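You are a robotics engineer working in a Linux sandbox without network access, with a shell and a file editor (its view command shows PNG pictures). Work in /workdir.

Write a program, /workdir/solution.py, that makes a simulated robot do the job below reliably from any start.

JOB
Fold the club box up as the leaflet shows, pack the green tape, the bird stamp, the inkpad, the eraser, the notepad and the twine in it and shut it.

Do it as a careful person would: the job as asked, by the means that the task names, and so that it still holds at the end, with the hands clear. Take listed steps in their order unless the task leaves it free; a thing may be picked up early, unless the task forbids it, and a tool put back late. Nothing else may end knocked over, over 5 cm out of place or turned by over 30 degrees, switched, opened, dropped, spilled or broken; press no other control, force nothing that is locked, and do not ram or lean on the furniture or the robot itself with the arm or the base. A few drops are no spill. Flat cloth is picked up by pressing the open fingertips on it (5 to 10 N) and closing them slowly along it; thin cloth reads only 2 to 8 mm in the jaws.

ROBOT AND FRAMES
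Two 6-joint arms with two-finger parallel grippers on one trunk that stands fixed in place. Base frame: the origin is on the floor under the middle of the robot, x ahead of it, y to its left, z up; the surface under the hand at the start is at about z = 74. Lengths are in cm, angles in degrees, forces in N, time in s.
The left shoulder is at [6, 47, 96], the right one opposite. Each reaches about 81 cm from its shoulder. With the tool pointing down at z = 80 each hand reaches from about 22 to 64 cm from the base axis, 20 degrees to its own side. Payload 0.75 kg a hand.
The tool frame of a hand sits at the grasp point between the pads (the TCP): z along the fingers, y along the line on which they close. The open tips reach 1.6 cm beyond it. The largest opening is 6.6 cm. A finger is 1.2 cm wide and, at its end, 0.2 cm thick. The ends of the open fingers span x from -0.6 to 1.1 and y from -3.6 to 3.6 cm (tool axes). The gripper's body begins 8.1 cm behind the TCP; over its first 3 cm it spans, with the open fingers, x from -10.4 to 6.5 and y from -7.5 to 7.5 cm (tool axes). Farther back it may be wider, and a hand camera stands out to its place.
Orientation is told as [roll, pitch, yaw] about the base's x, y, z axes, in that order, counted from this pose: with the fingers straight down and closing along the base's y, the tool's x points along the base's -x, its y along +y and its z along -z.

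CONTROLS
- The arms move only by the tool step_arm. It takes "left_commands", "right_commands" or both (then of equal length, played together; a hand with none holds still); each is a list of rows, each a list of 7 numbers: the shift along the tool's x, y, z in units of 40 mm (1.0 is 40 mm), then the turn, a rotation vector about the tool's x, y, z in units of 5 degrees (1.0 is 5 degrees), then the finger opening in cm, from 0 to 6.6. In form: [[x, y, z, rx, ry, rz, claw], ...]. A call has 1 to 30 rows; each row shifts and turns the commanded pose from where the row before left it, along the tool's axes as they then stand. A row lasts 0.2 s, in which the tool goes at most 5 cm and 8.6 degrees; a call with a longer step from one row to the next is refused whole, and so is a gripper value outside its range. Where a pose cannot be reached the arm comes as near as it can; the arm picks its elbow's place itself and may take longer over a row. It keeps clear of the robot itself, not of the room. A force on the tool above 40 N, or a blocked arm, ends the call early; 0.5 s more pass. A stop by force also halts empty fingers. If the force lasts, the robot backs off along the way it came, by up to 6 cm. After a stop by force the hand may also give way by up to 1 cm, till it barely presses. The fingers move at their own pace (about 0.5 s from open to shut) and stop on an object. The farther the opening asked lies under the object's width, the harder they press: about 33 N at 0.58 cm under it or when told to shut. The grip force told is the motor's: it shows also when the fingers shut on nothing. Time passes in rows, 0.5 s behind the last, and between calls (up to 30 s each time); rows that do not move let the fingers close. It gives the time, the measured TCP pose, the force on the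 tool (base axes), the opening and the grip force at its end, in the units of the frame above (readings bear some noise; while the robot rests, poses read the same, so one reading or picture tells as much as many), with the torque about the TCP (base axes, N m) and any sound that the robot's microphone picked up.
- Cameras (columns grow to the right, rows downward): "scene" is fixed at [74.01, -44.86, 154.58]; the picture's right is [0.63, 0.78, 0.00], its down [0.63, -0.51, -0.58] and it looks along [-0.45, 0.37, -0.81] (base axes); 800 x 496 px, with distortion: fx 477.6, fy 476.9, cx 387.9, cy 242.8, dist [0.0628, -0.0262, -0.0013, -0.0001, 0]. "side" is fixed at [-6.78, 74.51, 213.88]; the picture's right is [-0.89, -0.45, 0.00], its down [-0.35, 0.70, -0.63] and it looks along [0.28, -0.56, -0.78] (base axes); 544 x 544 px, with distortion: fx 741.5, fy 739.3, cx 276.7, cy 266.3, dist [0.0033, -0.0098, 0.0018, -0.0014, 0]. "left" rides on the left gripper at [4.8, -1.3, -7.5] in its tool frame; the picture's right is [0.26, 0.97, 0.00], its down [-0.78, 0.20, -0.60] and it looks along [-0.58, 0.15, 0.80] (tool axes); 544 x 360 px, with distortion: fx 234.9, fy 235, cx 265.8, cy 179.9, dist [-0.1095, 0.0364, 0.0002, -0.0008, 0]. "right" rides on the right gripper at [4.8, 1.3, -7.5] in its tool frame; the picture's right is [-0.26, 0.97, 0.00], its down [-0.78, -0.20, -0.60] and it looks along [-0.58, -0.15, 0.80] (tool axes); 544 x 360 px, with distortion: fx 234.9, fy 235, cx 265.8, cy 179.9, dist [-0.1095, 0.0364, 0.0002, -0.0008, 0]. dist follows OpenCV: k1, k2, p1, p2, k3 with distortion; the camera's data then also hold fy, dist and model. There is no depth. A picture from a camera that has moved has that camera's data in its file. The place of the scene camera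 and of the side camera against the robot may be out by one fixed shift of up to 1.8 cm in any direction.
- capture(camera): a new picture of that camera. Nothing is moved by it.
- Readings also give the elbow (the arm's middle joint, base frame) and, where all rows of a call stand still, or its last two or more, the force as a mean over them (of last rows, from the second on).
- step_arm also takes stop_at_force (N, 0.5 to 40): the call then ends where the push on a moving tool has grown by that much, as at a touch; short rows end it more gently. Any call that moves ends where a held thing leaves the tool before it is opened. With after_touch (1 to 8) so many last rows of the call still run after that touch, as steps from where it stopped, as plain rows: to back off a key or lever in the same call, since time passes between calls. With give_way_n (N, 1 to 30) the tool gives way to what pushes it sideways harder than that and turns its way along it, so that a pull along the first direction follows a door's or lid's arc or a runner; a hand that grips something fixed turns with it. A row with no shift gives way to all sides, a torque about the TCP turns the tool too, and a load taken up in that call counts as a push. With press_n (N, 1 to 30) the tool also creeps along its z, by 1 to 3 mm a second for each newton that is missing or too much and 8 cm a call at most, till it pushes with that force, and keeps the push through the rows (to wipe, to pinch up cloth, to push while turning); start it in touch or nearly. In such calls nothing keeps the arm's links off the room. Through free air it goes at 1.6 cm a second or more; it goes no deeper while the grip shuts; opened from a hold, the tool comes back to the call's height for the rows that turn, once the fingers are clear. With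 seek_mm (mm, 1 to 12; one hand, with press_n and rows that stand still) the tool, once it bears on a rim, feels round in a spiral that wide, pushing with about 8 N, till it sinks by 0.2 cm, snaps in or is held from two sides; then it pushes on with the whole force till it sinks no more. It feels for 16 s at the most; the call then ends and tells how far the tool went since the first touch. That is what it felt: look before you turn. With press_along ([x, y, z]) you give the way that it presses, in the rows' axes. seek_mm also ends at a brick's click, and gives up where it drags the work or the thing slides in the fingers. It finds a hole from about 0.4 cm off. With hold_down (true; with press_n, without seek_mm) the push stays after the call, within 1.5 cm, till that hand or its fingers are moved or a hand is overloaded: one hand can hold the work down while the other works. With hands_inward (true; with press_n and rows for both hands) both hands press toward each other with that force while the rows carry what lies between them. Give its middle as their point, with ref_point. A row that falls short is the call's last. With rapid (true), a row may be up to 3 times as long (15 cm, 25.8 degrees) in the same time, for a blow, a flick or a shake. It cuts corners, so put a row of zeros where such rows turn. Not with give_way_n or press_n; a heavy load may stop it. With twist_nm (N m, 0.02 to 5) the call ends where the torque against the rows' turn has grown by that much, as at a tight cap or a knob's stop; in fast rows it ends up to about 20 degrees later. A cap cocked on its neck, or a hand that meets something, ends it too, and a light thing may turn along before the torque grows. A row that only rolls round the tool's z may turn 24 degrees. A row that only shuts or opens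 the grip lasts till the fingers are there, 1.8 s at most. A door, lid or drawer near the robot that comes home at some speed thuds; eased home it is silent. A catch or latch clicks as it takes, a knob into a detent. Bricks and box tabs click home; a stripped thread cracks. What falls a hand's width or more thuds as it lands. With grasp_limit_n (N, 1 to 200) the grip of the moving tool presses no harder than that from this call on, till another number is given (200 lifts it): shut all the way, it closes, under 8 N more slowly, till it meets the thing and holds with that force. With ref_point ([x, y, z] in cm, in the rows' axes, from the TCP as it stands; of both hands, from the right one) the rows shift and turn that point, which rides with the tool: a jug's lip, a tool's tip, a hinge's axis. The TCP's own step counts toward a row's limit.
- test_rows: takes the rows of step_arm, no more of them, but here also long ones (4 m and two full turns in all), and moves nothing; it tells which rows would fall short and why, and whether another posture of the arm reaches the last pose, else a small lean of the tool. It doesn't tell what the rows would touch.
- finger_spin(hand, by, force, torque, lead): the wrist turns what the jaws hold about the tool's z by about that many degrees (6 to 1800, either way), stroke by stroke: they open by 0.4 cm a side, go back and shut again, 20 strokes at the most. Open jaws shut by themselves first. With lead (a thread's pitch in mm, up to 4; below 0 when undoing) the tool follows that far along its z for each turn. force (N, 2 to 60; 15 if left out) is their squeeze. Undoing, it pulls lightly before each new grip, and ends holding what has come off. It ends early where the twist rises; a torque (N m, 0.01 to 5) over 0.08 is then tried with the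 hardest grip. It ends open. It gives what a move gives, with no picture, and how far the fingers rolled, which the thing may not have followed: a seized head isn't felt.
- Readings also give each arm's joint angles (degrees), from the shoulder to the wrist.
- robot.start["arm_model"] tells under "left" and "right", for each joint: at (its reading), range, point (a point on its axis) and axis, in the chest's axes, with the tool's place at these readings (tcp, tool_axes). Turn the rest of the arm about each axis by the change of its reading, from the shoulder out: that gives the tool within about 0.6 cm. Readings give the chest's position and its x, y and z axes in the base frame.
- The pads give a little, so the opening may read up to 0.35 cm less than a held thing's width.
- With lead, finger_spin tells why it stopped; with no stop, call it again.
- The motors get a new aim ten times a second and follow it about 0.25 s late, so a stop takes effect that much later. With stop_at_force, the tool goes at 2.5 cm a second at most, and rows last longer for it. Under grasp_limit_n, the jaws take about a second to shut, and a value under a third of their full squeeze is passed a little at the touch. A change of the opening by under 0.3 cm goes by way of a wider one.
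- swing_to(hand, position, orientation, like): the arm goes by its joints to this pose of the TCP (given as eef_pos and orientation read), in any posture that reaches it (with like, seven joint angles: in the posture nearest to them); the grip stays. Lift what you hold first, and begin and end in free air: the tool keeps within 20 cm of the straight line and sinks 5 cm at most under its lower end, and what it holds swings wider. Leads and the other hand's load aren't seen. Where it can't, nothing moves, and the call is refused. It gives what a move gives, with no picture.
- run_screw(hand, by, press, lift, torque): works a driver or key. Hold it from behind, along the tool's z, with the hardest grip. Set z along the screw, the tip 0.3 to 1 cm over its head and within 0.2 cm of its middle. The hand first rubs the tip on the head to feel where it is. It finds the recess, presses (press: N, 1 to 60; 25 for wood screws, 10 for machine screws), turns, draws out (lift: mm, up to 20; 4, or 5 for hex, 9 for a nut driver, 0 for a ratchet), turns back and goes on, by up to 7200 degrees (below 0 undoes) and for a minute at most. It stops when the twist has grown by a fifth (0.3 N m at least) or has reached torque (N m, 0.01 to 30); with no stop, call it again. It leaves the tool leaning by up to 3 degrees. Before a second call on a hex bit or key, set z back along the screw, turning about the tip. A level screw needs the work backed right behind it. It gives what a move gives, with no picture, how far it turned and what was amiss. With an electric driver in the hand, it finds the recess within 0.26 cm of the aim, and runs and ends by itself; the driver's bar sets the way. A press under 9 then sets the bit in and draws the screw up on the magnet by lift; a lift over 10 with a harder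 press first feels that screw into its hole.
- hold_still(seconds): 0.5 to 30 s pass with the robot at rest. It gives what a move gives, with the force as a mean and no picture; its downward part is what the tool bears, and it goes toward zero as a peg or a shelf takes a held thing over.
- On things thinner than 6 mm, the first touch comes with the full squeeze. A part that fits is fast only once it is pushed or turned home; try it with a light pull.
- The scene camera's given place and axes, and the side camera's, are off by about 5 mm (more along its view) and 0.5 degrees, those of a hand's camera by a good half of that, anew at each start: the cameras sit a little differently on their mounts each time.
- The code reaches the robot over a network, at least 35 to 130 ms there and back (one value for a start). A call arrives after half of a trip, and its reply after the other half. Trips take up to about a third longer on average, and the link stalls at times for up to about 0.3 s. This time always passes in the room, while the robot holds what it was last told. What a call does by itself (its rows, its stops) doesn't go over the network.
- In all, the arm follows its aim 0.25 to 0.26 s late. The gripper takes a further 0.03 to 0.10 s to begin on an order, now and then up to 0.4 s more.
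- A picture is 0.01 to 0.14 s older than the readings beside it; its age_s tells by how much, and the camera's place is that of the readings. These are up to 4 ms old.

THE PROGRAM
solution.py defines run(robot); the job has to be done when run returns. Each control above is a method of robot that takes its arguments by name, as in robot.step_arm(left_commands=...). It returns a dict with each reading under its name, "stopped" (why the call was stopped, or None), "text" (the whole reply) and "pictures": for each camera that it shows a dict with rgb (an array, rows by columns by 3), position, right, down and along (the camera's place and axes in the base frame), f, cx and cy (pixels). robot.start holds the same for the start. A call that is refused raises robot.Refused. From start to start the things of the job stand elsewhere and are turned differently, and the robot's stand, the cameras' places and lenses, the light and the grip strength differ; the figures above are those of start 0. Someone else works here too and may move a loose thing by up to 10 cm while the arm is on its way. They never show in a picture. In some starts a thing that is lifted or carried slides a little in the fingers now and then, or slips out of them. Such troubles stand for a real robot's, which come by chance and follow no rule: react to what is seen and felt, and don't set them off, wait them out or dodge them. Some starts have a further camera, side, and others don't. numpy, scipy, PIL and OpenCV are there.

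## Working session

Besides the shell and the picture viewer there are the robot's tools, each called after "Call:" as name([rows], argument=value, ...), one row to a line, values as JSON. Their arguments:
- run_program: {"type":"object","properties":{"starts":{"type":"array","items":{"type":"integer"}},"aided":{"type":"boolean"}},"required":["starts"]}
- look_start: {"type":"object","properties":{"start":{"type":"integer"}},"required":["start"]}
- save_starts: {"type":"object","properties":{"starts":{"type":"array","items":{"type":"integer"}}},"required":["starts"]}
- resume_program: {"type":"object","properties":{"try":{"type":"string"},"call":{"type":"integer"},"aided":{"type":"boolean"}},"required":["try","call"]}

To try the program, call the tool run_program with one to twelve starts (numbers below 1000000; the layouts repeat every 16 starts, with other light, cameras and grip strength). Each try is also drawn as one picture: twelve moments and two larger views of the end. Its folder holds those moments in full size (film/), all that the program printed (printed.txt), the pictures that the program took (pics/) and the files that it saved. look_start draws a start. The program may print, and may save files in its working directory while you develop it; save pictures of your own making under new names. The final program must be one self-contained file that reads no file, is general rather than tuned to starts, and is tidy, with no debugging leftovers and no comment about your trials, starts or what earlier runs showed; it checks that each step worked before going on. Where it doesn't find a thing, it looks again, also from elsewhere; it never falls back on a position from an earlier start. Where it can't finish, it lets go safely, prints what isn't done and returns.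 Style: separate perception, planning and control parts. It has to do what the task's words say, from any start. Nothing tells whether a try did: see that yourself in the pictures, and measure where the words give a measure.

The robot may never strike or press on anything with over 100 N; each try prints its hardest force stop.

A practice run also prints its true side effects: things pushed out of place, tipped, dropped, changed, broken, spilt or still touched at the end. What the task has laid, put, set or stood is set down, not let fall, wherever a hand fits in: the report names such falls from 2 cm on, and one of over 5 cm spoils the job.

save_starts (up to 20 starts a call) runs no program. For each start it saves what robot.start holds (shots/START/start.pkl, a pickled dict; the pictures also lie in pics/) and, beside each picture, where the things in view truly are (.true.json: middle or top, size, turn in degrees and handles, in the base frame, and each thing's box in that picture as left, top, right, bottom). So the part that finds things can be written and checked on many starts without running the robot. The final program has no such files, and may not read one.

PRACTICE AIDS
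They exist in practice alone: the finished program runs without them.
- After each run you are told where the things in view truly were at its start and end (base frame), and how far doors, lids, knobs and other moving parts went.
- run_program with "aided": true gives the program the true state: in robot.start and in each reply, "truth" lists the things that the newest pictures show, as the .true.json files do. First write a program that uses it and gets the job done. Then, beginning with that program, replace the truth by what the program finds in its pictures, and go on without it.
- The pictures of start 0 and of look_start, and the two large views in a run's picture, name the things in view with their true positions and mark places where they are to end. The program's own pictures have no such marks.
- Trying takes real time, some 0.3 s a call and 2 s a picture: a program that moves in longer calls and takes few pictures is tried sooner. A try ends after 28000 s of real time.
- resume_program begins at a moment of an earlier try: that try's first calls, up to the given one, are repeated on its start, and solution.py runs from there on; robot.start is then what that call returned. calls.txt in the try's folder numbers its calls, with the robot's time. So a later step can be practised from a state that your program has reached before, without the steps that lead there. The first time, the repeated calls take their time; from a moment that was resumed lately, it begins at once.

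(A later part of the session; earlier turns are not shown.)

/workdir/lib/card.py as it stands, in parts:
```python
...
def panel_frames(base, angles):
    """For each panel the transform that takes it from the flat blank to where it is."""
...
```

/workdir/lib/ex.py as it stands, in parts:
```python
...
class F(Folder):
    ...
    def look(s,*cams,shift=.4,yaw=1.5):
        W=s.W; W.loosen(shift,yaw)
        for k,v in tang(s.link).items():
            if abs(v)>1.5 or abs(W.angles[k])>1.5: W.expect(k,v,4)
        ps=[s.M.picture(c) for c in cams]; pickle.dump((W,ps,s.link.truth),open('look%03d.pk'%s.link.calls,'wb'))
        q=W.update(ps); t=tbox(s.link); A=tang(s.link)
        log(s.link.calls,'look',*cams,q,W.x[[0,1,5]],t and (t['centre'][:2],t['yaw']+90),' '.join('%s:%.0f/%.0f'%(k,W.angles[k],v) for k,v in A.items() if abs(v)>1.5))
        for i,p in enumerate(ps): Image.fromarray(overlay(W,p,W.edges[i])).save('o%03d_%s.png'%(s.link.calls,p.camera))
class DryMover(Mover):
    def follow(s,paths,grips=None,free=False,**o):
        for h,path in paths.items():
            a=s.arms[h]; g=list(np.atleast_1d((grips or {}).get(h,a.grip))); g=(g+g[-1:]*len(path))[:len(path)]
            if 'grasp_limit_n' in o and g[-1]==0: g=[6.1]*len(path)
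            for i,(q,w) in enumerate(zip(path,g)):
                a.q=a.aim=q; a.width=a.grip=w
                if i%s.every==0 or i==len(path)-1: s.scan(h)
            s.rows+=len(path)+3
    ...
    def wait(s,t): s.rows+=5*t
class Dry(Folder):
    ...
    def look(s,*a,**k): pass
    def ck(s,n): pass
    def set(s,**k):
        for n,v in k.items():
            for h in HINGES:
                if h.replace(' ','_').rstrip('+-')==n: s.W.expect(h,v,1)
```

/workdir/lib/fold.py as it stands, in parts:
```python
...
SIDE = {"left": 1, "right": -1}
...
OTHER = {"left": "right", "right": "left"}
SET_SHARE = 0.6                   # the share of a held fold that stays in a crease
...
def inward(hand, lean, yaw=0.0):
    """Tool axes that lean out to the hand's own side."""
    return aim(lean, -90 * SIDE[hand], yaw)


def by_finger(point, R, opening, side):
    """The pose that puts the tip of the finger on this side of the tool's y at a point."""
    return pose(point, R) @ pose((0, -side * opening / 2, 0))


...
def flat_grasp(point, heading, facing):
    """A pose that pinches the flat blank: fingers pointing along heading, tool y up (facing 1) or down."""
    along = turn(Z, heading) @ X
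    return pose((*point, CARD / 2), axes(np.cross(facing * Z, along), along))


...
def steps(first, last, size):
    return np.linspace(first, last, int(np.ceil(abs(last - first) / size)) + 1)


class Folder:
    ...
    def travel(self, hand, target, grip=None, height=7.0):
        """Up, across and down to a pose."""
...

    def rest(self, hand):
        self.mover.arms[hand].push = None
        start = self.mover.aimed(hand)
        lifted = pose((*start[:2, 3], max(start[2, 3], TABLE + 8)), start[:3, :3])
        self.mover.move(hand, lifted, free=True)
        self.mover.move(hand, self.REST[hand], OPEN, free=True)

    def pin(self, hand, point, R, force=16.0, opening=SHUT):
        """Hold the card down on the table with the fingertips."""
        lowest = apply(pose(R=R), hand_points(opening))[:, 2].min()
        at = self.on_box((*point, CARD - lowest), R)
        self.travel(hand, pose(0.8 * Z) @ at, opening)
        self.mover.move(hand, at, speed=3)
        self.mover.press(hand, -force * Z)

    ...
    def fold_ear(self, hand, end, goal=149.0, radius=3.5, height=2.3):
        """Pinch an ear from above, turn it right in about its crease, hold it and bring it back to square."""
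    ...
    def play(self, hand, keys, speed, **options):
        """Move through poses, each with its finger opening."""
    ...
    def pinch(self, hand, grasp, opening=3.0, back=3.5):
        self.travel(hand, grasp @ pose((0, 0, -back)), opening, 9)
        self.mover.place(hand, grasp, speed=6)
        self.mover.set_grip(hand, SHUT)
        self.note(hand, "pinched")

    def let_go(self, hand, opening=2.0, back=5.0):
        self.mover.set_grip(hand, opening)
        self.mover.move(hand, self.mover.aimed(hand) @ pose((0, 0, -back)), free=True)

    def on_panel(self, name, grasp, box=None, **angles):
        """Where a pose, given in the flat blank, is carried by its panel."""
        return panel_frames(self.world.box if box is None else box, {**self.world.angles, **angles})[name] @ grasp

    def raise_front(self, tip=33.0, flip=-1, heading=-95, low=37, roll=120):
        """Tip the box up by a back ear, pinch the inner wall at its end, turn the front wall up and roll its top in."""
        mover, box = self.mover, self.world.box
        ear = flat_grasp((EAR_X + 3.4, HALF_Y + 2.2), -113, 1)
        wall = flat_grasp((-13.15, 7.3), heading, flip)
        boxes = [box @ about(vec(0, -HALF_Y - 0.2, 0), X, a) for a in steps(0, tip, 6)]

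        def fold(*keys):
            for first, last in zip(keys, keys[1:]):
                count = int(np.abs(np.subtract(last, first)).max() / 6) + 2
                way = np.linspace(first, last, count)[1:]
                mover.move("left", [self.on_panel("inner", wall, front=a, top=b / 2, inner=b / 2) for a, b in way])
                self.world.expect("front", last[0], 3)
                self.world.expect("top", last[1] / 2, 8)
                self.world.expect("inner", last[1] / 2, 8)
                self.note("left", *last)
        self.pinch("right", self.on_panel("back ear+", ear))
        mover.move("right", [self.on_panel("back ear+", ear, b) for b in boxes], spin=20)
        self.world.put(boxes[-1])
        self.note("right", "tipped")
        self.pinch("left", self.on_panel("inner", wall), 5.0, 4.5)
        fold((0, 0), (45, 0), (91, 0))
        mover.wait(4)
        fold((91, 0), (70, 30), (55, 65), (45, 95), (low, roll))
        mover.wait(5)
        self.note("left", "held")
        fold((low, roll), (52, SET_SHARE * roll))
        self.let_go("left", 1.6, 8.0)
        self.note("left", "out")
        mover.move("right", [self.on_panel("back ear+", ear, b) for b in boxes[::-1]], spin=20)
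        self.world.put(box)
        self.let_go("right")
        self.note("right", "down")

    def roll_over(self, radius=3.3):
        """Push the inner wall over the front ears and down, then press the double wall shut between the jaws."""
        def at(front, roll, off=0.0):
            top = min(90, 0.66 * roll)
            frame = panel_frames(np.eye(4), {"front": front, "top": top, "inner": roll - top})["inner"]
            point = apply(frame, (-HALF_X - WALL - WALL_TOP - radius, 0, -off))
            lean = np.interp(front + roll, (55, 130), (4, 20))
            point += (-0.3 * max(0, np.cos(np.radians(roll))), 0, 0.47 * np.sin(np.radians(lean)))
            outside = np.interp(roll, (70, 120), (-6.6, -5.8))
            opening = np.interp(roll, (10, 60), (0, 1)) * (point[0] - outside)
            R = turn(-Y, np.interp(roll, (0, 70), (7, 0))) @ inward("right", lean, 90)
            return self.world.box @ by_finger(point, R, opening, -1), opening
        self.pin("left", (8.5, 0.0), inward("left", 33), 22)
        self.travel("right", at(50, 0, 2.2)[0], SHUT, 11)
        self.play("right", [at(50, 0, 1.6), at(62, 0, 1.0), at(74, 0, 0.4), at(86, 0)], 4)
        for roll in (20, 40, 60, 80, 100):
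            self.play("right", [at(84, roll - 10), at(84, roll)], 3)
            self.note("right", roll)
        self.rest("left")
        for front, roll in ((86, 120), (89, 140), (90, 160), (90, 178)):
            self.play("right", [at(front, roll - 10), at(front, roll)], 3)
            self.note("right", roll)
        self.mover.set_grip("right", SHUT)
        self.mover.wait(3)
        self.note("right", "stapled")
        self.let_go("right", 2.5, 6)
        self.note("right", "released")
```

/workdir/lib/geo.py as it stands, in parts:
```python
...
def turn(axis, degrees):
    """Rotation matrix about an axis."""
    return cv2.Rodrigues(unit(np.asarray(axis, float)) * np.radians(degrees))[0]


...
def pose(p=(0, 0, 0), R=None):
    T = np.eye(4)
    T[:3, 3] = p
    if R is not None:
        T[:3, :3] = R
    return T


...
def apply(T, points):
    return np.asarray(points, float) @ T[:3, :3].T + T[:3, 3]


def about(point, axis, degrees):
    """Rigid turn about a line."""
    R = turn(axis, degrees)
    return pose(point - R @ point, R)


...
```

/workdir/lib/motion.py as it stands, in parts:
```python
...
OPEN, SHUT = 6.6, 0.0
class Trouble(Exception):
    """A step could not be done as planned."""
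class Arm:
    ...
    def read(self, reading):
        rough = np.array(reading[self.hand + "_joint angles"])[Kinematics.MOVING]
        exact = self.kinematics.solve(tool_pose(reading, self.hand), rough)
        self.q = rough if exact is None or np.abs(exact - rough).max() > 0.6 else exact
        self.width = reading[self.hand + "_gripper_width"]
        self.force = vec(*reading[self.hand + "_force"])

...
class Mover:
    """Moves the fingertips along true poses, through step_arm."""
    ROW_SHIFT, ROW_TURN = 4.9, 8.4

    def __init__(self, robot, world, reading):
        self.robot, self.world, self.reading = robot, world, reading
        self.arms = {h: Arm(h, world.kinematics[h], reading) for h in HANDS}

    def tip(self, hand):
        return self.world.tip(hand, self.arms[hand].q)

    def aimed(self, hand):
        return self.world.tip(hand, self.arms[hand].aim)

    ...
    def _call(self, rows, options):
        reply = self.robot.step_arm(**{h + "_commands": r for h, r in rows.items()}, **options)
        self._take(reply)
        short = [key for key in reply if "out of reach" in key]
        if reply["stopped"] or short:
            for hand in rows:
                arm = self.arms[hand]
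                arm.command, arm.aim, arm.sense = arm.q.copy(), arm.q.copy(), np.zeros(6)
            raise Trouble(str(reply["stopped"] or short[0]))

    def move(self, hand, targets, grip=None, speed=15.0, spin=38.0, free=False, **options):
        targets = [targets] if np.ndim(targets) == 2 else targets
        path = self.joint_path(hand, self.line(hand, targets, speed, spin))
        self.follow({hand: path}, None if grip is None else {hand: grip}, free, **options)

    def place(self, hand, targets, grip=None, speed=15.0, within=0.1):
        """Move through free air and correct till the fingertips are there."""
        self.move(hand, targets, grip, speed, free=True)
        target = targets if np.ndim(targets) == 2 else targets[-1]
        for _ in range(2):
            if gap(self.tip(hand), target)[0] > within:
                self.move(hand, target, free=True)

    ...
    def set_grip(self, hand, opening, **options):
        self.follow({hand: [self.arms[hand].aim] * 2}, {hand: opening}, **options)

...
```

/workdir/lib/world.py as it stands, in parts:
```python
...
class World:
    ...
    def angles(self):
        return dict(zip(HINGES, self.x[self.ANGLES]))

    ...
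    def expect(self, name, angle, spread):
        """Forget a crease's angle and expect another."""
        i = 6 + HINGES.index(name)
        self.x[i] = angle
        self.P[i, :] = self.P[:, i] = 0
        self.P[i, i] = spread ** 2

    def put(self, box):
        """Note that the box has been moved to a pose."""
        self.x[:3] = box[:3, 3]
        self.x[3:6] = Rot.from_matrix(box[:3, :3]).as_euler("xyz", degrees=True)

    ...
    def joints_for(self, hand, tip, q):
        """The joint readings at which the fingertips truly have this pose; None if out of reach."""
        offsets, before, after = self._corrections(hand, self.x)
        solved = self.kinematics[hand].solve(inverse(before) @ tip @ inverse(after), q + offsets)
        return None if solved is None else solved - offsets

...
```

Call:
resume_program(try="017_start5", call=22, aided=true)

```text
start 5: the program ran to its end; ended at 210 s after 100 calls; force stops 0; side effects: none; picture: runs/025_start5/film.png
truly, at the start (base frame, cm): club box middle [34.8, -8.9, 74.1], turned -97.0 degrees; green tape middle [51.4, 9.8, 74.9], turned 176.0 degrees; club box inside top [34.9, -8.9, 74.3], turned -97.0 degrees; bird stamp middle [48.2, -32.4, 75.0], turned -174.0 degrees; inkpad middle [33.7, -33.4, 74.9], turned -136.0 degrees; eraser middle [32.4, 21.2, 74.8], turned -60.0 degrees; notepad middle [61.3, 8.1, 74.8], turned -108.0 degrees; twine middle [30.8, -27.5, 75.0], turned -108.0 degrees; club box left side middle [36.1, 2.4, 74.1], turned to 0.0 degrees (shut 90.0, open 0.0); club box left front ear middle [28.0, 3.4, 74.1], turned to -0.0 degrees (shut 90.0, open 0.0); club box right back ear middle [41.2, -21.2, 74.1], turned to 0.0 degrees (shut 90.0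, open 0.0); club box left back ear middle [43.9, 1.5, 74.1], turned to 0.0 degrees (shut 90.0, open 0.0); club box right lid wing middle [49.0, -21.0, 74.1], turned to 0.0 degrees (shut 90.0, open 0.0); club box right side middle [33.4, -20.3, 74.1], turned to 0.0 degrees (shut 90.0, open 0.0); club box front wall middle [26.9, -8.0, 74.1], turned to -0.0 degrees (shut 90.0, open 0.0); club box wall top middle [24.3, -7.7, 74.1], turned to -0.0 degrees (shut 90.0, open 0.0)
truly, at the end (base frame, cm): club box middle [35.6, -6.2, 74.2], turned -95.0 degrees; green tape middle [51.4, 9.8, 74.9], turned 176.0 degrees; club box inside top [35.8, -6.2, 74.3], turned -95.0 degrees; bird stamp middle [48.2, -32.4, 75.0], turned -174.0 degrees; inkpad middle [33.7, -33.4, 74.9], turned -136.0 degrees; eraser middle [32.4, 21.2, 74.8], turned -60.0 degrees; notepad middle [61.3, 8.1, 74.8], turned -108.0 degrees; twine middle [30.8, -27.5, 75.0], turned -108.0 degrees; purple bead middle [34.9, 31.3, 76.1], turned -90.0 degrees; gold spacer middle [39.9, 31.3, 75.7], turned -90.0 degrees; end ball middle [34.9, 36.0, 76.0], turned -90.0 degrees; club box right side middle [34.8, -15.5, 76.4], turned to 83.8 degrees (shut 90.0, open 0.0); dotted bead middle [44.9, 31.3, 76.2], turned -90.0 degrees; club box left side middle [36.5, 3.1, 76.4], turned to 84.8 degrees (shut 90.0, open 0.0); club box right front ear middle [26.6, -15.2, 76.3], turned to -8.2 degrees (shut 90.0, open 0.0); club box right back ear middle [42.5, -16.6, 76.4], turned to -8.2 degrees (shut 90.0, open 0.0)
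truly, parts that move: club box left side turns from 90 (shut) to 0 (open) degrees: 0 at the start, 0 to 145.7 on the way, 84.8 at the end; club box left front ear turns from 90 (shut) to 0 (open) degrees: -0 at the start, -26.8 to 149.5 on the way, 87.4 at the end; club box right back ear turns from 90 (shut) to 0 (open) degrees: 0 at the start, -22.3 to 0.2 on the way, -8.2 at the end; club box left back ear turns from 90 (shut) to 0 (open) degrees: 0 at the start, -26.8 to 0.3 on the way, -11 at the end; club box right lid wing turns from 90 (shut) to 0 (open) degrees: 0 at the start, 0 to 0.2 on the way, 0.2 at the end; club box right side turns from 90 (shut) to 0 (open) degrees: 0 at the start, 0 to 144.1 on the way, 83.8 at the end; club box front wall turns from 90 (shut) to 0 (open) degrees: -0 at the start, -0 to 0.3 on the way, 0.3 at the end; club box wall top turns from 90 (shut) to 0 (open) degrees: -0 at the start, -0.1 to -0 on the way, -0.1 at the end
```

```bash
cd /workdir; cat runs/025*/log.txt | cut -c1-230
```

```text
27 pressed r [ -0.09 -10.66   0.07] F [ 4  7 23] w 6.6 | [36.0, -5.8, 74.1] -5.0  
28 squeezed r [ -0.08 -10.75   0.07] F [ 3  7 26] w 6.05 | [35.9, -6.2, 74.1] -5.0  
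30 lifted r [ -0.1  -10.52   1.04] F [-5 -8 26] w 5.88 | [35.9, -6.2, 74.1] -5.0  side-=25
33 look right 0.78 [35.94 -5.95 -4.83] ([36.0, -6.1], -5.0) side-:10/8
46 under r [  0.1  -12.42   0.98] F [-4 -3  4] w 2.38 | [35.9, -6.0, 74.1] -5.0  side-=8
47 over 141.35 r [ 0.31 -5.5   3.3 ] F [ -8 -15  12] w 2.4 | [35.9, -6.0, 74.1] -5.0  side-=140 back ear-=-9 front ear-=-9
49 held 145.79 r [ 0.33 -5.3   3.12] F [ -5 -10   8] w 2.4 | [35.9, -5.9, 74.1] -4.0  side-=144 back ear-=-22 front ear-=-22
50 out r [  0.25 -11.96   7.6 ] F [ 5  4 -4] w 2.38 | [35.9, -5.9, 74.1] -4.0  side-=84 back ear-=-8 front ear-=-8
56 look scene left 0.85 [35.72 -5.55 -4.69] ([35.7, -5.7], -5.0) side-:87/84 front ear-:-9/-8
61 pressed l [ 0.03 10.63  0.07] F [ 6 -6 24] w 6.6 | [35.8, -6.0, 74.1] -5.0  
62 squeezed l [-0.08 10.53  0.1 ] F [-1 -1 20] w 5.9 | [35.7, -5.7, 74.1] -5.0  
64 lifted l [-0.04 10.31  1.04] F [-11  13  24] w 5.72 | [35.8, -5.8, 74.1] -5.0  side+=25
67 look left 0.78 [35.7  -5.89 -4.95] ([35.8, -6.0], -5.0) side+:8/8
79 under l [-0.03 12.44  0.99] F [-5  4  3] w 2.38 | [35.8, -6.0, 74.1] -5.0  side+=8
80 over 138.23 l [0.3  5.54 3.51] F [-9 13 10] w 2.4 | [35.8, -6.0, 74.1] -5.0  side+=139 back ear+=-7 front ear+=-7
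82 held 145.66 l [0.33 5.21 3.19] F [-8 11  8] w 2.4 | [35.8, -6.1, 74.1] -5.0  side+=146 back ear+=-27 front ear+=-27
83 out l [ 0.03 12.13  7.75] F [ 5 -5 -3] w 2.38 | [35.8, -6.1, 74.1] -5.0  side+=85 back ear+=-11 front ear+=-11
88 look scene left right 0.82 [35.7  -6.28 -5.13] ([35.7, -6.2], -5.0) side+:85/85 back ear+:-11/-11 front ear+:-13/-11
CK b 88
111 out l [-5.27  6.53  7.44] F [-1  2 -4] w 1.98 | [35.7, -6.1, 74.2] -5.0  front ear+=87
117 look scene left 0.88 [35.64 -6.06 -5.57] ([35.6, -6.2], -5.0) side-:87/84 side+:85/85 back ear-:-8/-8 front ear-:-9/-8
ERR [('run', 63), ('run', 17), ('pin', 78), ('travel', 65), ('place', 156), ('move', 151), ('joint_path', 87)] motion.Trouble: the left hand cannot reach [48.  -3.2 75.1]
```

```bash
cd /workdir; cat > solution.py <<'E'
import sys; sys.path[:0]=['/workdir/lib']
from ex import *
@guard
def run(robot):
    f=F(robot,'025_start5/b'); M=f.M; B=f.on_box; W=f.W
    note=f.note; f.note=lambda *a:None
    for h,e in (('left',-1),('right',-1),('right',1),('left',1)):
        o=OTHER[h]; f.rest(h); f.rest(o)
        f.pin(o,(11.5,-5*SIDE[h]) if e<0 else (-9.5,-5*SIDE[h]),inward(o,32 if e<0 else 25),10); f.fold_ear(h,e); note(h,'out')
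        f.rest(h); f.rest(o); f.look('scene',h)
    f.ck('c'); f.note=note
    f.raise_front(); f.rest('right'); f.rest('left'); f.look('scene','left','right')
    f.ck('d')
E
```

```text
(no output)
```

Call:
resume_program(try="025_start5", call=88, aided=true)

```text
start 5: the program ran to its end; ended at 418 s after 153 calls; force stops 0; side effects: none; picture: runs/026_start5/film.png
truly, at the start (base frame, cm): club box middle [34.8, -8.9, 74.1], turned -97.0 degrees; green tape middle [51.4, 9.8, 74.9], turned 176.0 degrees; club box inside top [34.9, -8.9, 74.3], turned -97.0 degrees; bird stamp middle [48.2, -32.4, 75.0], turned -174.0 degrees; inkpad middle [33.7, -33.4, 74.9], turned -136.0 degrees; eraser middle [32.4, 21.2, 74.8], turned -60.0 degrees; notepad middle [61.3, 8.1, 74.8], turned -108.0 degrees; twine middle [30.8, -27.5, 75.0], turned -108.0 degrees; club box left side middle [36.1, 2.4, 74.1], turned to 0.0 degrees (shut 90.0, open 0.0); club box left front ear middle [28.0, 3.4, 74.1], turned to -0.0 degrees (shut 90.0, open 0.0); club box right back ear middle [41.2, -21.2, 74.1], turned to 0.0 degrees (shut 90.0, open 0.0); club box left back ear middle [43.9, 1.5, 74.1], turned to 0.0 degrees (shut 90.0, open 0.0); club box right lid wing middle [49.0, -21.0, 74.1], turned to 0.0 degrees (shut 90.0, open 0.0); club box right side middle [33.4, -20.3, 74.1], turned to 0.0 degrees (shut 90.0, open 0.0); club box front wall middle [26.9, -8.0, 74.1], turned to -0.0 degrees (shut 90.0, open 0.0); club box wall top middle [24.3, -7.7, 74.1], turned to -0.0 degrees (shut 90.0, open 0.0)
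truly, at the end (base frame, cm): club box middle [33.6, -5.5, 74.2], turned -105.0 degrees; green tape middle [51.4, 9.8, 74.9], turned 176.0 degrees; club box inside top [33.8, -5.6, 74.3], turned -105.0 degrees; bird stamp middle [48.2, -32.4, 75.0], turned -174.0 degrees; inkpad middle [33.7, -33.4, 74.9], turned -136.0 degrees; eraser middle [32.4, 21.2, 74.8], turned -60.0 degrees; notepad middle [61.3, 8.1, 74.8], turned -108.0 degrees; twine middle [30.8, -27.5, 75.0], turned -108.0 degrees; club box inner wall middle [25.1, -3.3, 79.8], turned to 61.7 degrees (shut 90.0, open 0.0); club box left front ear middle [30.0, 2.2, 76.7], turned to 87.1 degrees (shut 90.0, open 0.0); club box wall top middle [24.7, -3.2, 77.5], turned to 1.4 degrees (shut 90.0, open 0.0); club box left side middle [36.0, 3.5, 76.4], turned to 84.7 degrees (shut 90.0, open 0.0); club box front wall middle [26.5, -3.6, 75.7], turned to 42.9 degrees (shut 90.0, open 0.0); club box left back ear middle [41.0, -0.4, 76.6], turned to 77.8 degrees (shut 90.0, open 0.0); club box right front ear middle [26.6, -10.5, 76.8], turned to 87.1 degrees (shut 90.0, open 0.0); club box right side middle [31.2, -14.7, 76.4], turned to 81.9 degrees (shut 90.0, open 0.0)
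truly, parts that move: club box left side turns from 90 (shut) to 0 (open) degrees: 0 at the start, 0 to 145.7 on the way, 84.7 at the end; club box left front ear turns from 90 (shut) to 0 (open) degrees: -0 at the start, -26.8 to 149.2 on the way, 87.1 at the end; club box right back ear turns from 90 (shut) to 0 (open) degrees: 0 at the start, -22.3 to 149.8 on the way, 87.4 at the end; club box left back ear turns from 90 (shut) to 0 (open) degrees: 0 at the start, -26.8 to 148.1 on the way, 77.8 at the end; club box right lid wing turns from 90 (shut) to 0 (open) degrees: 0 at the start, 0 to 0.3 on the way, 0.3 at the end; club box right side turns from 90 (shut) to 0 (open) degrees: 0 at the start, 0 to 144.1 on the way, 81.9 at the end; club box front wall turns from 90 (shut) to 0 (open) degrees: -0 at the start, -1.8 to 79.3 on the way, 42.9 at the end; club box wall top turns from 90 (shut) to 0 (open) degrees: -0 at the start, -0.1 to 14.1 on the way, 1.4 at the end
```

```bash
cd /workdir; cat runs/026*/log.txt | cut -c1-260
```

```text
111 out l [-5.23  6.39  7.5 ] F [-1  1 -5] w 1.98 | [35.7, -6.2, 74.2] -5.0  back ear-=-9 front ear+=87 side+=85
117 look scene left 0.87 [35.51 -6.15 -5.33] ([35.5, -6.2], -5.0) side-:82/79 side+:85/85 front ear-:-9/-8 back ear-:-8/-9
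142 out r [-5.49 -6.86  7.78] F [ 0  1 -4] w 1.98 | [35.1, -6.4, 74.2] -5.0  back ear+=-11 front ear-=87 side-=81
148 look scene right 0.87 [35.1  -6.55 -4.71] ([35.1, -6.3], -5.0) side-:82/81 side+:85/85 back ear-:-6/-9
172 out r [ 5.62 -6.77  7.94] F [ 4  5 -3] w 1.98 | [35.0, -6.5, 74.2] -6.0  back ear-=88
178 look scene right 0.85 [34.95 -6.81 -5.85] ([35.0, -6.5], -6.0) side-:84/82 side+:84/85 front ear+:88/87 back ear-:87/88
202 out l [5.32 6.54 7.24] F [-3  2 -3] w 1.98 | [35.0, -6.5, 74.2] -6.0  back ear+=87
208 look scene left 0.88 [35.01 -6.45 -6.01] ([35.0, -6.6], -6.0) side-:85/82 side+:86/85 back ear-:90/88
CK c 208
216 pinched r [5.42 6.08 2.57] F [-3 -5  3] w 0.17 | [34.9, -6.6, 74.2] -5.0  
217 tipped r [5.63 6.05 2.63] F [ 5  3 -7] w 0.17 | [34.9, -8.6, 79.8] -5.0 29 side+=89
224 pinched l [-13.34   7.18   0.04] F [0 2 3] w 0.2 | [35.0, -8.4, 79.6] -5.0 32 side+=87 back=3 inner=2 front=-2
225 45 0 l [-11.5    7.11   5.29] F [-5 -2 -4] w 0.2 | [35.4, -8.6, 79.6] -5.0 33 back ear+=89 back=6 inner=8 top=9 front=28
226 91 0 l [-6.05  7.18  8.17] F [-8  6  3] w 0.2 | [35.6, -8.5, 79.4] -5.0 34 side+=85 back=4 front=76
228 70 30 l [-6.7   7.53  7.85] F [ 7 -6  2] w 0.2 | [35.1, -8.2, 79.5] -5.0 33 back ear+=87 inner=18 top=14 front=69
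229 55 65 l [-6.85  7.54  7.03] F [ 7 -5  1] w 0.2 | [35.0, -8.1, 79.5] -5.0 33 inner=50 front=56
230 45 95 l [-6.67  7.58  6.05] F [ 7 -6  1] w 0.2 | [34.9, -8.1, 79.6] -6.0 33 inner=80 top=12 front=48
231 37 120 l [-6.63  7.62  4.97] F [ 7 -5  1] w 0.17 | [34.9, -8.2, 79.6] -6.0 33 inner=105 front=42
232 held l [-6.74  7.65  4.91] F [ 5 -4  0] w 0.17 | [34.8, -8.2, 79.7] -6.0 33 inner=108 top=10
233 52 72.0 l [-7.16  7.32  6.35] F [-7  7  0] w 0.2 | [35.2, -8.2, 79.5] -5.0 34 inner=76 top=4 front=47
235 out l [-7.54 15.45  6.08] F [ 5 -5  1] w 1.6 | [33.4, -7.3, 80.8] -19.0 29 back ear+=75 back=2 side+=89 inner=62
238 down r [5.69 4.33 7.13] F [ 5  9 -4] w 1.98 | [33.6, -5.5, 74.2] -15.0  back ear+=78 back=-0 side+=85
ERR [('run', 63), ('run', 12), ('rest', 72), ('move', 151), ('joint_path', 87)] motion.Trouble: the left hand cannot reach [30.6 13.5 89.8]
```

```bash
cd /workdir; python - <<'E'
s=open('lib/fold.py').read()
s=s.replace('''front=a, top=b / 2, inner=b / 2) for a, b in way])''','''front=a, top=b / 8, inner=b * 7 / 8) for a, b in way])''')
s=s.replace('''last[1] / 2, 8)
                self.world.expect("inner", last[1] / 2, 8)''','''last[1] / 8, 8)
                self.world.expect("inner", last[1] * 7 / 8, 8)''')
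s=s.replace('''        fold((0, 0), (45, 0), (91, 0))
        mover.wait(4)
        fold((91, 0), (70, 30), (55, 65), (45, 95), (low, roll))
''','''        fold((0, 0), (45, 10), (86, 20))
        mover.wait(4)
        fold((86, 20), (58, 70), (46, 98), (low, roll))
''').replace('''fold((low, roll), (52, SET_SHARE * roll))
        self.let_go("left", 1.6, 8.0)''','''fold((low, roll), (46, 66))
        self.let_go("left", 2.4, 6.0)''').replace("low=37, roll=120","low=40, roll=122")
old=s[s.index("    def rest(self"):s.index("    def pin(self")]
new='''    def rest(self, hand):
        self.mover.arms[hand].push = None
        start = self.mover.aimed(hand)
        if start[2, 3] < TABLE + 8:
            self.mover.move(hand, pose((*start[:2, 3], TABLE + 8), start[:3, :3]), free=True)
        self.mover.swing(hand, self.REST[hand], OPEN)

'''
s=s.replace(old,new)
old=s[s.index("    def roll_over"):]
new='''    def roll_over(self, radius=3.3):
        """Push the inner wall over the front ears and down, then press the double wall shut between the jaws."""
        def at(front, top, inner, off=0.0):
            frame = panel_frames(np.eye(4), {"front": front, "top": top, "inner": inner})["inner"]
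            point = apply(frame, (-HALF_X - WALL - WALL_TOP - radius, 0, -off))
            heading = front + top + inner
            point += (-0.3 * max(0, np.sin(np.radians(heading))), 0, 0.47 * np.sin(np.radians(lean)))
            outside = np.interp(heading, (170, 220), (-7.0, -5.85))
            opening = np.interp(heading, (120, 165), (0, 1)) * max(0, point[0] - outside)
            R = turn(-Y, np.interp(heading, (100, 160), (7, 0))) @ inward("right", lean, 90)
            return self.world.box @ by_finger(point, R, opening, -1), opening
        lean = 16
        first = [self.world.angles[name] for name in ("front", "top", "inner")]
        self.pin("left", (8.5, 0.0), inward("left", 33), 18)
        self.travel("right", at(*first, 1.8)[0], SHUT, 12)
        self.play("right", [at(*first, 0.6), at(60, 3, 70, 0.2)], 4)
        for key in ((75, 5, 82), (82, 8, 96), (85, 25, 103)):
            self.play("right", [at(*key)], 3)
            self.note("right", *key)
        self.rest("left")
        for key in ((87, 42, 103), (88, 58, 102), (90, 75, 96), (90, 88, 90)):
            self.play("right", [at(*key)], 3)
            self.note("right", *key)
        self.mover.set_grip("right", SHUT)
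        self.mover.wait(3)
        self.note("right", "stapled")
        self.let_go("right", 2.5, 6)
        self.note("right", "released")
'''
s=s.replace(old,new)
open('lib/fold.py','w').write(s)
s=open('lib/motion.py').read()
s=s.replace('''    def place(self, hand''','''    def swing(self, hand, target, grip=None):
        """Move through free air along a straight line in joint space."""
        start = self.arms[hand].aim
        end = self.world.joints_for(hand, target, vec(*self.POSTURE[hand]))
        if end is None:
            raise Trouble(f"the {hand} hand cannot reach {np.round(target[:3, 3], 1)}")
        distance, angle = gap(self.aimed(hand), target)
        count = int(max(distance / 3.5, angle / 7.5, np.abs(end - start).max() / 12)) + 2
        self.follow({hand: list(np.linspace(start, end, count)[1:])}, None if grip is None else {hand: grip}, True)

    def place(self, hand''').replace('''    ROW_SHIFT, ROW_TURN = 4.9, 8.4
''','''    ROW_SHIFT, ROW_TURN = 4.9, 8.4
    POSTURE = {"left": (50, 25, 100, 0, 60, 0), "right": (30, 25, 100, 0, 60, 0)}
''')
open('lib/motion.py','w').write(s)
E
cat > t12.py <<'E'
import sys; sys.path[:0]=['lib']
from ex import *
try:
    f=Dry(pose((35.,-6.5,74),turn(Z,-6))); f.set(side=84,front_ear=87,back_ear=87); f.rest('left'); f.rest('right'); f.M.worst={}
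    old=f.note
    def note(h,*t): print(f.M.arms[h].q.round(),end=''); old(h,*t)
    f.note=note; note('left'); note('right')
    f.raise_front(); f.rest('right'); note('right','rest'); f.rest('left'); note('left','rest')
    f.roll_over()
except Trouble as e: print(e)
E
python t12.py
cat > solution.py <<'E'
import sys; sys.path[:0]=['/workdir/lib']
from ex import *
@guard
def run(robot):
    f=F(robot,'026_start5/c'); M=f.M; B=f.on_box; W=f.W
    f.raise_front(); f.rest('right'); f.rest('left'); f.look('scene','left','right')
    f.ck('d')
    f.roll_over(); f.rest('right'); f.look('scene','left','right')
    f.ck('e')
E
```

```text
[ 39.   0. 127.  23.  33. -38.]   5 l | 
[ 19.  -7. 134.  23.  43. -52.]   5 r | 
[ 49.  49.  68.  14.  50. -46.]  11 r pinched | back ear+ 0.0
[  38.   30.  102.   77.   36. -111.]  14 r tipped | back ear+ 0.0
[ 55.  28. 117. 105.  39. -46.]  20 l pinched | plat 2.8 inner 0.0
[ 56.  27. 111. 104.  39.  14.]  22 l 45 10 | plat 3.0 inner 0.0
[ 53.  29. 104. 100.  36.  70.]  24 l 86 20 | inner 0.0
[ 55.  27. 109. 107.  34.  85.]  31 l 58 70 | front 0.5 top 0.2 inner 0.0
[ 56.  27. 111. 110.  33.  98.]  32 l 46 98 | front 0.1 top 0.1 inner 0.0
[ 56.  27. 112. 111.  31. 115.]  34 l 40 122 | plat 3.8 front 0.0 top 0.4 inner 0.0
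[ 56.  27. 112. 111.  31. 115.]  39 l held | 
[ 56.  27. 111. 110.  35.  66.]  41 l 46 66 | plat 3.7 front 0.5 inner 0.0
[ 50.  17. 120. 104.  39.  69.]  43 l out | 
[ 48.  42.  71.  13.  54. -46.]  49 r down | hands 4.9 floor 0.0 back 0.0 side+ 0.0 back ear+ 0.0
[ 19.  -7. 134.  23.  43. -52.]  52 r rest | hands 5.1
[ 39.   0. 127.  23.  33. -38.]  57 l rest | 
[ 57.  27. 101.  12.  38. -35.]  70 r 75 5 82 | reach 2.3 hands 4.1 inner 0.0 back 0.0
[ 56.  29. 101.  12.  36. -37.]  71 r 82 8 96 | hands 3.3 inner 0.0
[ 56.  31. 101.  13.  34. -38.]  72 r 85 25 103 | hands 2.7 inner 0.0
[ 56.  32. 101.  14.  33. -38.]  77 r 87 42 103 | reach 2.3 hands 2.6 inner 0.0
[ 57.  33. 101.  14.  32. -38.]  78 r 88 58 102 | inner 0.0
[ 57.  33. 102.  14.  31. -38.]  79 r 90 75 96 | inner 0.0
[ 57.  33. 102.  14.  31. -38.]  80 r 90 88 90 | front 0.4 inner 0.0
[ 57.  33. 102.  14.  31. -38.]  84 r stapled | inner 0.0
[ 56.  24. 105.  12.  38. -37.]  86 r released | front 0.0 inner 0.0
```

Call:
resume_program(try="026_start5", call=208, aided=true)

```text
start 5: the program ran to its end; ended at 460 s after 58 calls; force stops 0; side effects: club box inner is still touched; picture: runs/027_start5/film.png
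truly, at the start (base frame, cm): club box middle [34.8, -8.9, 74.1], turned -97.0 degrees; green tape middle [51.4, 9.8, 74.9], turned 176.0 degrees; club box inside top [34.9, -8.9, 74.3], turned -97.0 degrees; bird stamp middle [48.2, -32.4, 75.0], turned -174.0 degrees; inkpad middle [33.7, -33.4, 74.9], turned -136.0 degrees; eraser middle [32.4, 21.2, 74.8], turned -60.0 degrees; notepad middle [61.3, 8.1, 74.8], turned -108.0 degrees; twine middle [30.8, -27.5, 75.0], turned -108.0 degrees; club box left side middle [36.1, 2.4, 74.1], turned to 0.0 degrees (shut 90.0, open 0.0); club box left front ear middle [28.0, 3.4, 74.1], turned to -0.0 degrees (shut 90.0, open 0.0); club box right back ear middle [41.2, -21.2, 74.1], turned to 0.0 degrees (shut 90.0, open 0.0); club box left back ear middle [43.9, 1.5, 74.1], turned to 0.0 degrees (shut 90.0, open 0.0); club box right lid wing middle [49.0, -21.0, 74.1], turned to 0.0 degrees (shut 90.0, open 0.0); club box right side middle [33.4, -20.3, 74.1], turned to 0.0 degrees (shut 90.0, open 0.0); club box front wall middle [26.9, -8.0, 74.1], turned to -0.0 degrees (shut 90.0, open 0.0); club box wall top middle [24.3, -7.7, 74.1], turned to -0.0 degrees (shut 90.0, open 0.0)
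truly, at the end (base frame, cm): club box middle [35.1, -6.5, 74.1], turned -94.0 degrees; green tape middle [51.4, 9.8, 74.9], turned 176.0 degrees; club box inside top [35.2, -6.6, 74.3], turned -94.0 degrees; bird stamp middle [48.2, -32.4, 75.0], turned -174.0 degrees; inkpad middle [33.7, -33.4, 74.9], turned -136.0 degrees; eraser middle [32.4, 21.2, 74.8], turned -60.0 degrees; notepad middle [61.3, 8.1, 74.8], turned -108.0 degrees; twine middle [30.8, -27.5, 75.0], turned -108.0 degrees; club box wall top middle [29.5, -6.1, 78.9], turned to 42.8 degrees (shut 90.0, open 0.0); club box inner wall middle [30.9, -6.2, 77.3], turned to 106.2 degrees (shut 90.0, open 0.0); club box front wall middle [29.3, -6.1, 76.4], turned to 87.7 degrees (shut 90.0, open 0.0); club box left front ear middle [30.2, 0.2, 76.5], turned to 89.4 degrees (shut 90.0, open 0.0); club box right front ear middle [29.2, -12.5, 76.5], turned to 89.4 degrees (shut 90.0, open 0.0); club box left side middle [35.8, 2.7, 76.4], turned to 87.6 degrees (shut 90.0, open 0.0); club box right side middle [34.3, -15.8, 76.4], turned to 87.6 degrees (shut 90.0, open 0.0); club box left back ear middle [41.0, -0.3, 76.5], turned to 86.4 degrees (shut 90.0, open 0.0)
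truly, parts that move: club box left side turns from 90 (shut) to 0 (open) degrees: 0 at the start, 0 to 89.6 on the way, 87.6 at the end; club box left front ear turns from 90 (shut) to 0 (open) degrees: -0 at the start, -11.1 to 149.2 on the way, 89.4 at the end; club box right back ear turns from 90 (shut) to 0 (open) degrees: 0 at the start, -8.6 to 149.8 on the way, 87.5 at the end; club box left back ear turns from 90 (shut) to 0 (open) degrees: 0 at the start, -11.1 to 148.1 on the way, 86.4 at the end; club box right lid wing turns from 90 (shut) to 0 (open) degrees: 0 at the start, 0 to 1.5 on the way, 1.4 at the end; club box right side turns from 90 (shut) to 0 (open) degrees: 0 at the start, 0 to 87.6 on the way, 87.6 at the end; club box front wall turns from 90 (shut) to 0 (open) degrees: -0 at the start, -3 to 90.6 on the way, 87.7 at the end; club box wall top turns from 90 (shut) to 0 (open) degrees: -0 at the start, -0.1 to 57.6 on the way, 42.8 at the end
```

```bash
cd /workdir; cat runs/027*/log.txt | cut -c1-260
```

```text
216 pinched r [5.6  6.   2.63] F [ 0 -3  4] w 0.17 | [35.0, -6.6, 74.1] -6.0  back ear+=87 side+=85 front ear+=87 back ear-=88
217 tipped r [5.66 6.08 2.55] F [ 6  3 -7] w 0.17 | [34.9, -8.5, 79.8] -5.0 29 side+=90
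225 pinched l [-13.04   7.26  -0.21] F [0 1 4] w 0.2 | [35.0, -8.3, 79.5] -5.0 32 side+=87 back=3 inner=2 front=-3
226 45 10 l [-10.96   7.24   5.63] F [-3  1 -5] w 0.2 | [35.2, -8.4, 79.6] -5.0 33 back=6 inner=11 top=12 front=31
227 86 20 l [-5.58  7.25  7.79] F [-6  5  1] w 0.2 | [35.3, -8.3, 79.4] -5.0 34 side+=85 inner=15 top=15 front=77
229 58 70 l [-6.49  7.48  6.83] F [ 8 -6  1] w 0.2 | [34.9, -8.1, 79.5] -5.0 34 inner=55 front=59
230 46 98 l [-6.75  7.55  5.8 ] F [ 7 -5  1] w 0.2 | [34.9, -8.1, 79.6] -5.0 33 back=4 inner=83 top=12 front=49
231 40 122 l [-6.72  7.6   4.88] F [ 8 -6  1] w 0.2 | [34.8, -8.1, 79.6] -5.0 33 inner=105 front=46
232 held l [-6.79  7.63  4.86] F [ 6 -4  1] w 0.2 | [34.7, -8.1, 79.6] -5.0 33 inner=107 top=10
233 46 66 l [-8.28  7.25  6.  ] F [-5  7  1] w 0.2 | [35.2, -8.2, 79.5] -4.0 34 inner=71 top=3 front=41
235 out l [-8.49 13.27  5.89] F [ 4 -6  0] w 2.4 | [35.1, -8.4, 79.8] -4.0 32 back=2 lid=2
238 down r [5.7  4.34 7.1 ] F [ 6  9 -4] w 1.98 | [35.2, -6.7, 74.1] -4.0  back=0 inner=62
244 look scene left right 0.88 [35.25 -6.81 -3.75] ([35.2, -6.7], -4.0) side-:87/83 side+:85/85
CK d 244
255 75 5 82 r [-5.34  0.14  6.3 ] F [-5 -7  2] w 2.9 | [35.2, -7.0, 74.1] -4.0  inner=86 top=5 front=73 front ear-=87
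256 82 8 96 r [-4.8   0.2   5.12] F [-5 -5  4] w 3.85 | [35.2, -7.0, 74.1] -4.0  inner=98 top=7 front=79
257 85 25 103 r [-4.33  0.32  3.9 ] F [-3 -4  7] w 2.98 | [35.2, -7.0, 74.1] -4.0  top=9 inner=113 front=90 front ear+=90 front ear-=90
260 87 42 103 r [-4.32  0.39  3.6 ] F [-1 -4 17] w 2.65 | [35.2, -6.9, 74.1] -4.0  inner=118 side-=83
261 88 58 102 r [-4.39  0.69  3.44] F [-2 -6 21] w 2.1 | [35.4, -6.7, 74.1] -4.0  top=16 inner=122
262 90 75 96 r [-4.53  0.81  3.36] F [-1 -6 21] w 1.75 | [35.4, -6.6, 74.1] -4.0  top=20 inner=126 side-=86
263 90 88 90 r [-4.64  0.84  3.22] F [ -4 -10  23] w 1.45 | [35.4, -6.6, 74.1] -4.0  top=28
265 stapled r [-4.97  0.87  2.8 ] F [-2 -3 20] w 0.78 | [35.5, -6.6, 74.2] -4.0 1 top=58 inner=122 side+=88 side-=88
ERR [('run', 63), ('run', 8), ('roll_over', 268), ('let_go', 201), ('set_grip', 187), ('follow', 119), ('_call', 148)] motion.Trouble: right hand out of reach, approached as far as the arm can
```

```bash
cd /workdir; python - <<'E'
s=open('lib/fold.py').read()
old=s[s.index("    def raise_front"):s.index("    def roll_over")]
new='''    def raise_front(self, tip=33.0):
        """Tip the box up by a back ear, pinch the inner wall at its end, turn the front wall up and start its top."""
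        mover, box = self.mover, self.world.box
        ear = flat_grasp((EAR_X + 3.4, HALF_Y + 2.2), -113, 1)
        wall = flat_grasp((-13.5, 7.4), -95, -1)
        boxes = [box @ about(vec(0, -HALF_Y - 0.2, 0), X, a) for a in steps(0, tip, 6)]

        def fold(*keys):
            for first, last in zip(keys, keys[1:]):
                count = int(abs(sum(last) - sum(first)) / 6) + 2
                way = [dict(zip(("front", "top", "inner"), key)) for key in np.linspace(first, last, count)[1:]]
                mover.move("left", [self.on_panel("inner", wall, **angles) for angles in way])
                for name, angle in way[-1].items():
                    self.world.expect(name, angle, 7)
                self.note("left", *last)
        self.pinch("right", self.on_panel("back ear+", ear))
        mover.move("right", [self.on_panel("back ear+", ear, b) for b in boxes], spin=20)
        self.world.put(boxes[-1])
        self.note("right", "tipped")
        self.pinch("left", self.on_panel("inner", wall), 5.0, 4.5)
        fold((0, 0, 0), (45, 10, 10), (96, 12, 8), (96, 35, 3), (92, 62, 0))
        mover.wait(5)
        self.note("left", "held")
        fold((92, 62, 0), (52, 30, 0))
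        self.let_go("left", 3.0, 6.0)
        self.note("left", "out")
        mover.move("right", [self.on_panel("back ear+", ear, b) for b in boxes[::-1]], spin=20)
        self.world.put(box)
        self.let_go("right")
        self.note("right", "down")

'''
s=s.replace(old,new)
s=s.replace('''at(60, 3, 70, 0.2)], 4)
        for key in ((75, 5, 82), (82, 8, 96), (85, 25, 103)):''','''at(66, 42, 4, 0.3)], 4)
        for key in ((80, 58, 8), (84, 78, 12), (86, 88, 25)):''').replace("((87, 42, 103), (88, 58, 102), (90, 75, 96), (90, 88, 90))","((87, 90, 42), (88, 90, 58), (90, 90, 75), (90, 90, 88))")
open('lib/fold.py','w').write(s)
s=open('lib/motion.py').read()
s=s.replace('''        short = [key for key in reply if "out of reach" in key]
''','''        short = [f"{key} {reply[key]}" for key in reply if "out of reach" in key]
''')
open('lib/motion.py','w').write(s)
E
python t12.py; tail -n 5 runs/027_start5/calls.txt | cut -c1-400
```

```text
[ 39.   0. 127.  23.  33. -38.]   5 l | 
[ 19.  -7. 134.  23.  43. -52.]   5 r | 
[ 49.  49.  68.  14.  50. -46.]  11 r pinched | back ear+ 0.0
[  38.   30.  102.   77.   36. -111.]  14 r tipped | back ear+ 0.0
[ 56.  28. 118. 106.  39. -47.]  20 l pinched | plat 2.7 inner 0.0
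[ 56.  26. 111. 105.  38.  24.]  23 l 45 10 10 | plat 2.6 inner 0.0
[ 52.  29. 102.  98.  36.  82.]  25 l 96 12 8 | hands 5.4 inner 0.0
[ 52.  30. 102.  98.  35. 100.]  27 l 96 35 3 | hands 5.5 inner 0.0 side+ 0.3
[ 51.  30. 102.  97.  33. 120.]  28 l 92 62 0 | hands 5.7 inner 0.0 side+ 0.0
[ 51.  30. 102.  97.  33. 120.]  33 l held | 
[ 55.  27. 109. 104.  37.  42.]  36 l 52 30 0 | hands 6.0 inner 0.0 side+ 0.0
[ 50.  18. 118.  99.  41.  44.]  38 l out | 
[ 48.  42.  71.  13.  54. -46.]  43 r down | hands 4.7 floor 0.0 back 0.0 side+ 0.0 back ear+ 0.0
[ 19.  -7. 134.  23.  43. -52.]  47 r rest | hands 4.6
[ 39.   0. 127.  23.  33. -38.]  51 l rest | 
[ 57.  27. 101.  10.  38. -34.]  65 r 80 58 8 | reach 2.3 hands 3.9 inner 0.0 back 0.0
[ 56.  29. 101.  12.  37. -37.]  66 r 84 78 12 | hands 3.1 inner 0.3
[ 56.  31. 100.  13.  35. -38.]  67 r 86 88 25 | hands 2.5 inner 0.1
[ 56.  32. 101.  14.  34. -39.]  72 r 87 90 42 | reach 2.3 hands 2.4 inner 0.2
[ 56.  33. 101.  14.  32. -39.]  73 r 88 90 58 | inner 0.3
[ 57.  34. 102.  14.  31. -39.]  74 r 90 90 75 | front 0.4 inner 0.2
[ 57.  34. 102.  14.  31. -38.]  75 r 90 90 88 | front 0.3 inner 0.2
[ 57.  34. 102.  14.  31. -38.]  79 r stapled | 
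[ 56.  24. 105.  12.  38. -37.]  81 r released | front 0.0 top 0.2 inner 0.0
262 452.2 s step_arm
263 453.2 s step_arm
264 454.2 s step_arm
265 457.9 s hold_still
266 460.2 s step_arm
```

Call:
resume_program(try="026_start5", call=208, aided=true)

```text
start 5: the program ran to its end; ended at 446 s after 53 calls; force stops 0; side effects: club box front is still touched; club box inner is still touched; picture: runs/028_start5/film.png
truly, at the start (base frame, cm): club box middle [34.8, -8.9, 74.1], turned -97.0 degrees; green tape middle [51.4, 9.8, 74.9], turned 176.0 degrees; club box inside top [34.9, -8.9, 74.3], turned -97.0 degrees; bird stamp middle [48.2, -32.4, 75.0], turned -174.0 degrees; inkpad middle [33.7, -33.4, 74.9], turned -136.0 degrees; eraser middle [32.4, 21.2, 74.8], turned -60.0 degrees; notepad middle [61.3, 8.1, 74.8], turned -108.0 degrees; twine middle [30.8, -27.5, 75.0], turned -108.0 degrees; club box left side middle [36.1, 2.4, 74.1], turned to 0.0 degrees (shut 90.0, open 0.0); club box left front ear middle [28.0, 3.4, 74.1], turned to -0.0 degrees (shut 90.0, open 0.0); club box right back ear middle [41.2, -21.2, 74.1], turned to 0.0 degrees (shut 90.0, open 0.0); club box left back ear middle [43.9, 1.5, 74.1], turned to 0.0 degrees (shut 90.0, open 0.0); club box right lid wing middle [49.0, -21.0, 74.1], turned to 0.0 degrees (shut 90.0, open 0.0); club box right side middle [33.4, -20.3, 74.1], turned to 0.0 degrees (shut 90.0, open 0.0); club box front wall middle [26.9, -8.0, 74.1], turned to -0.0 degrees (shut 90.0, open 0.0); club box wall top middle [24.3, -7.7, 74.1], turned to -0.0 degrees (shut 90.0, open 0.0)
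truly, at the end (base frame, cm): club box middle [35.5, -6.9, 74.2], turned -95.0 degrees; green tape middle [51.4, 9.8, 74.9], turned 176.0 degrees; club box inside top [35.6, -6.9, 74.3], turned -95.0 degrees; bird stamp middle [48.2, -32.4, 75.0], turned -174.0 degrees; inkpad middle [33.7, -33.4, 74.9], turned -136.0 degrees; eraser middle [32.4, 21.2, 74.8], turned -60.0 degrees; notepad middle [61.3, 8.1, 74.8], turned -108.0 degrees; twine middle [30.8, -27.5, 75.0], turned -108.0 degrees; club box wall top middle [30.2, -6.4, 78.6], turned to 97.6 degrees (shut 90.0, open 0.0); club box inner wall middle [31.4, -6.6, 76.6], turned to 57.1 degrees (shut 90.0, open 0.0); club box front wall middle [29.8, -6.4, 76.4], turned to 89.8 degrees (shut 90.0, open 0.0); club box left front ear middle [30.7, -0.2, 76.4], turned to 90.0 degrees (shut 90.0, open 0.0); club box right front ear middle [29.7, -12.7, 76.4], turned to 90.0 degrees (shut 90.0, open 0.0); club box left side middle [36.2, 2.2, 76.4], turned to 90.6 degrees (shut 90.0, open 0.0); club box right side middle [34.7, -16.0, 76.4], turned to 90.6 degrees (shut 90.0, open 0.0); club box left back ear middle [41.5, -0.7, 76.4], turned to 86.3 degrees (shut 90.0, open 0.0)
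truly, parts that move: club box left side turns from 90 (shut) to 0 (open) degrees: 0 at the start, 0 to 90.6 on the way, 90.6 at the end; club box left front ear turns from 90 (shut) to 0 (open) degrees: -0 at the start, -0 to 102.1 on the way, 90 at the end; club box right back ear turns from 90 (shut) to 0 (open) degrees: 0 at the start, 0 to 87.6 on the way, 87.4 at the end; club box left back ear turns from 90 (shut) to 0 (open) degrees: 0 at the start, 0 to 88.9 on the way, 86.3 at the end; club box right lid wing turns from 90 (shut) to 0 (open) degrees: 0 at the start, 0 to 1.5 on the way, 1.4 at the end; club box right side turns from 90 (shut) to 0 (open) degrees: 0 at the start, 0 to 90.6 on the way, 90.6 at the end; club box front wall turns from 90 (shut) to 0 (open) degrees: -0 at the start, -2.5 to 91.3 on the way, 89.8 at the end; club box wall top turns from 90 (shut) to 0 (open) degrees: -0 at the start, -0 to 98.6 on the way, 97.6 at the end
```

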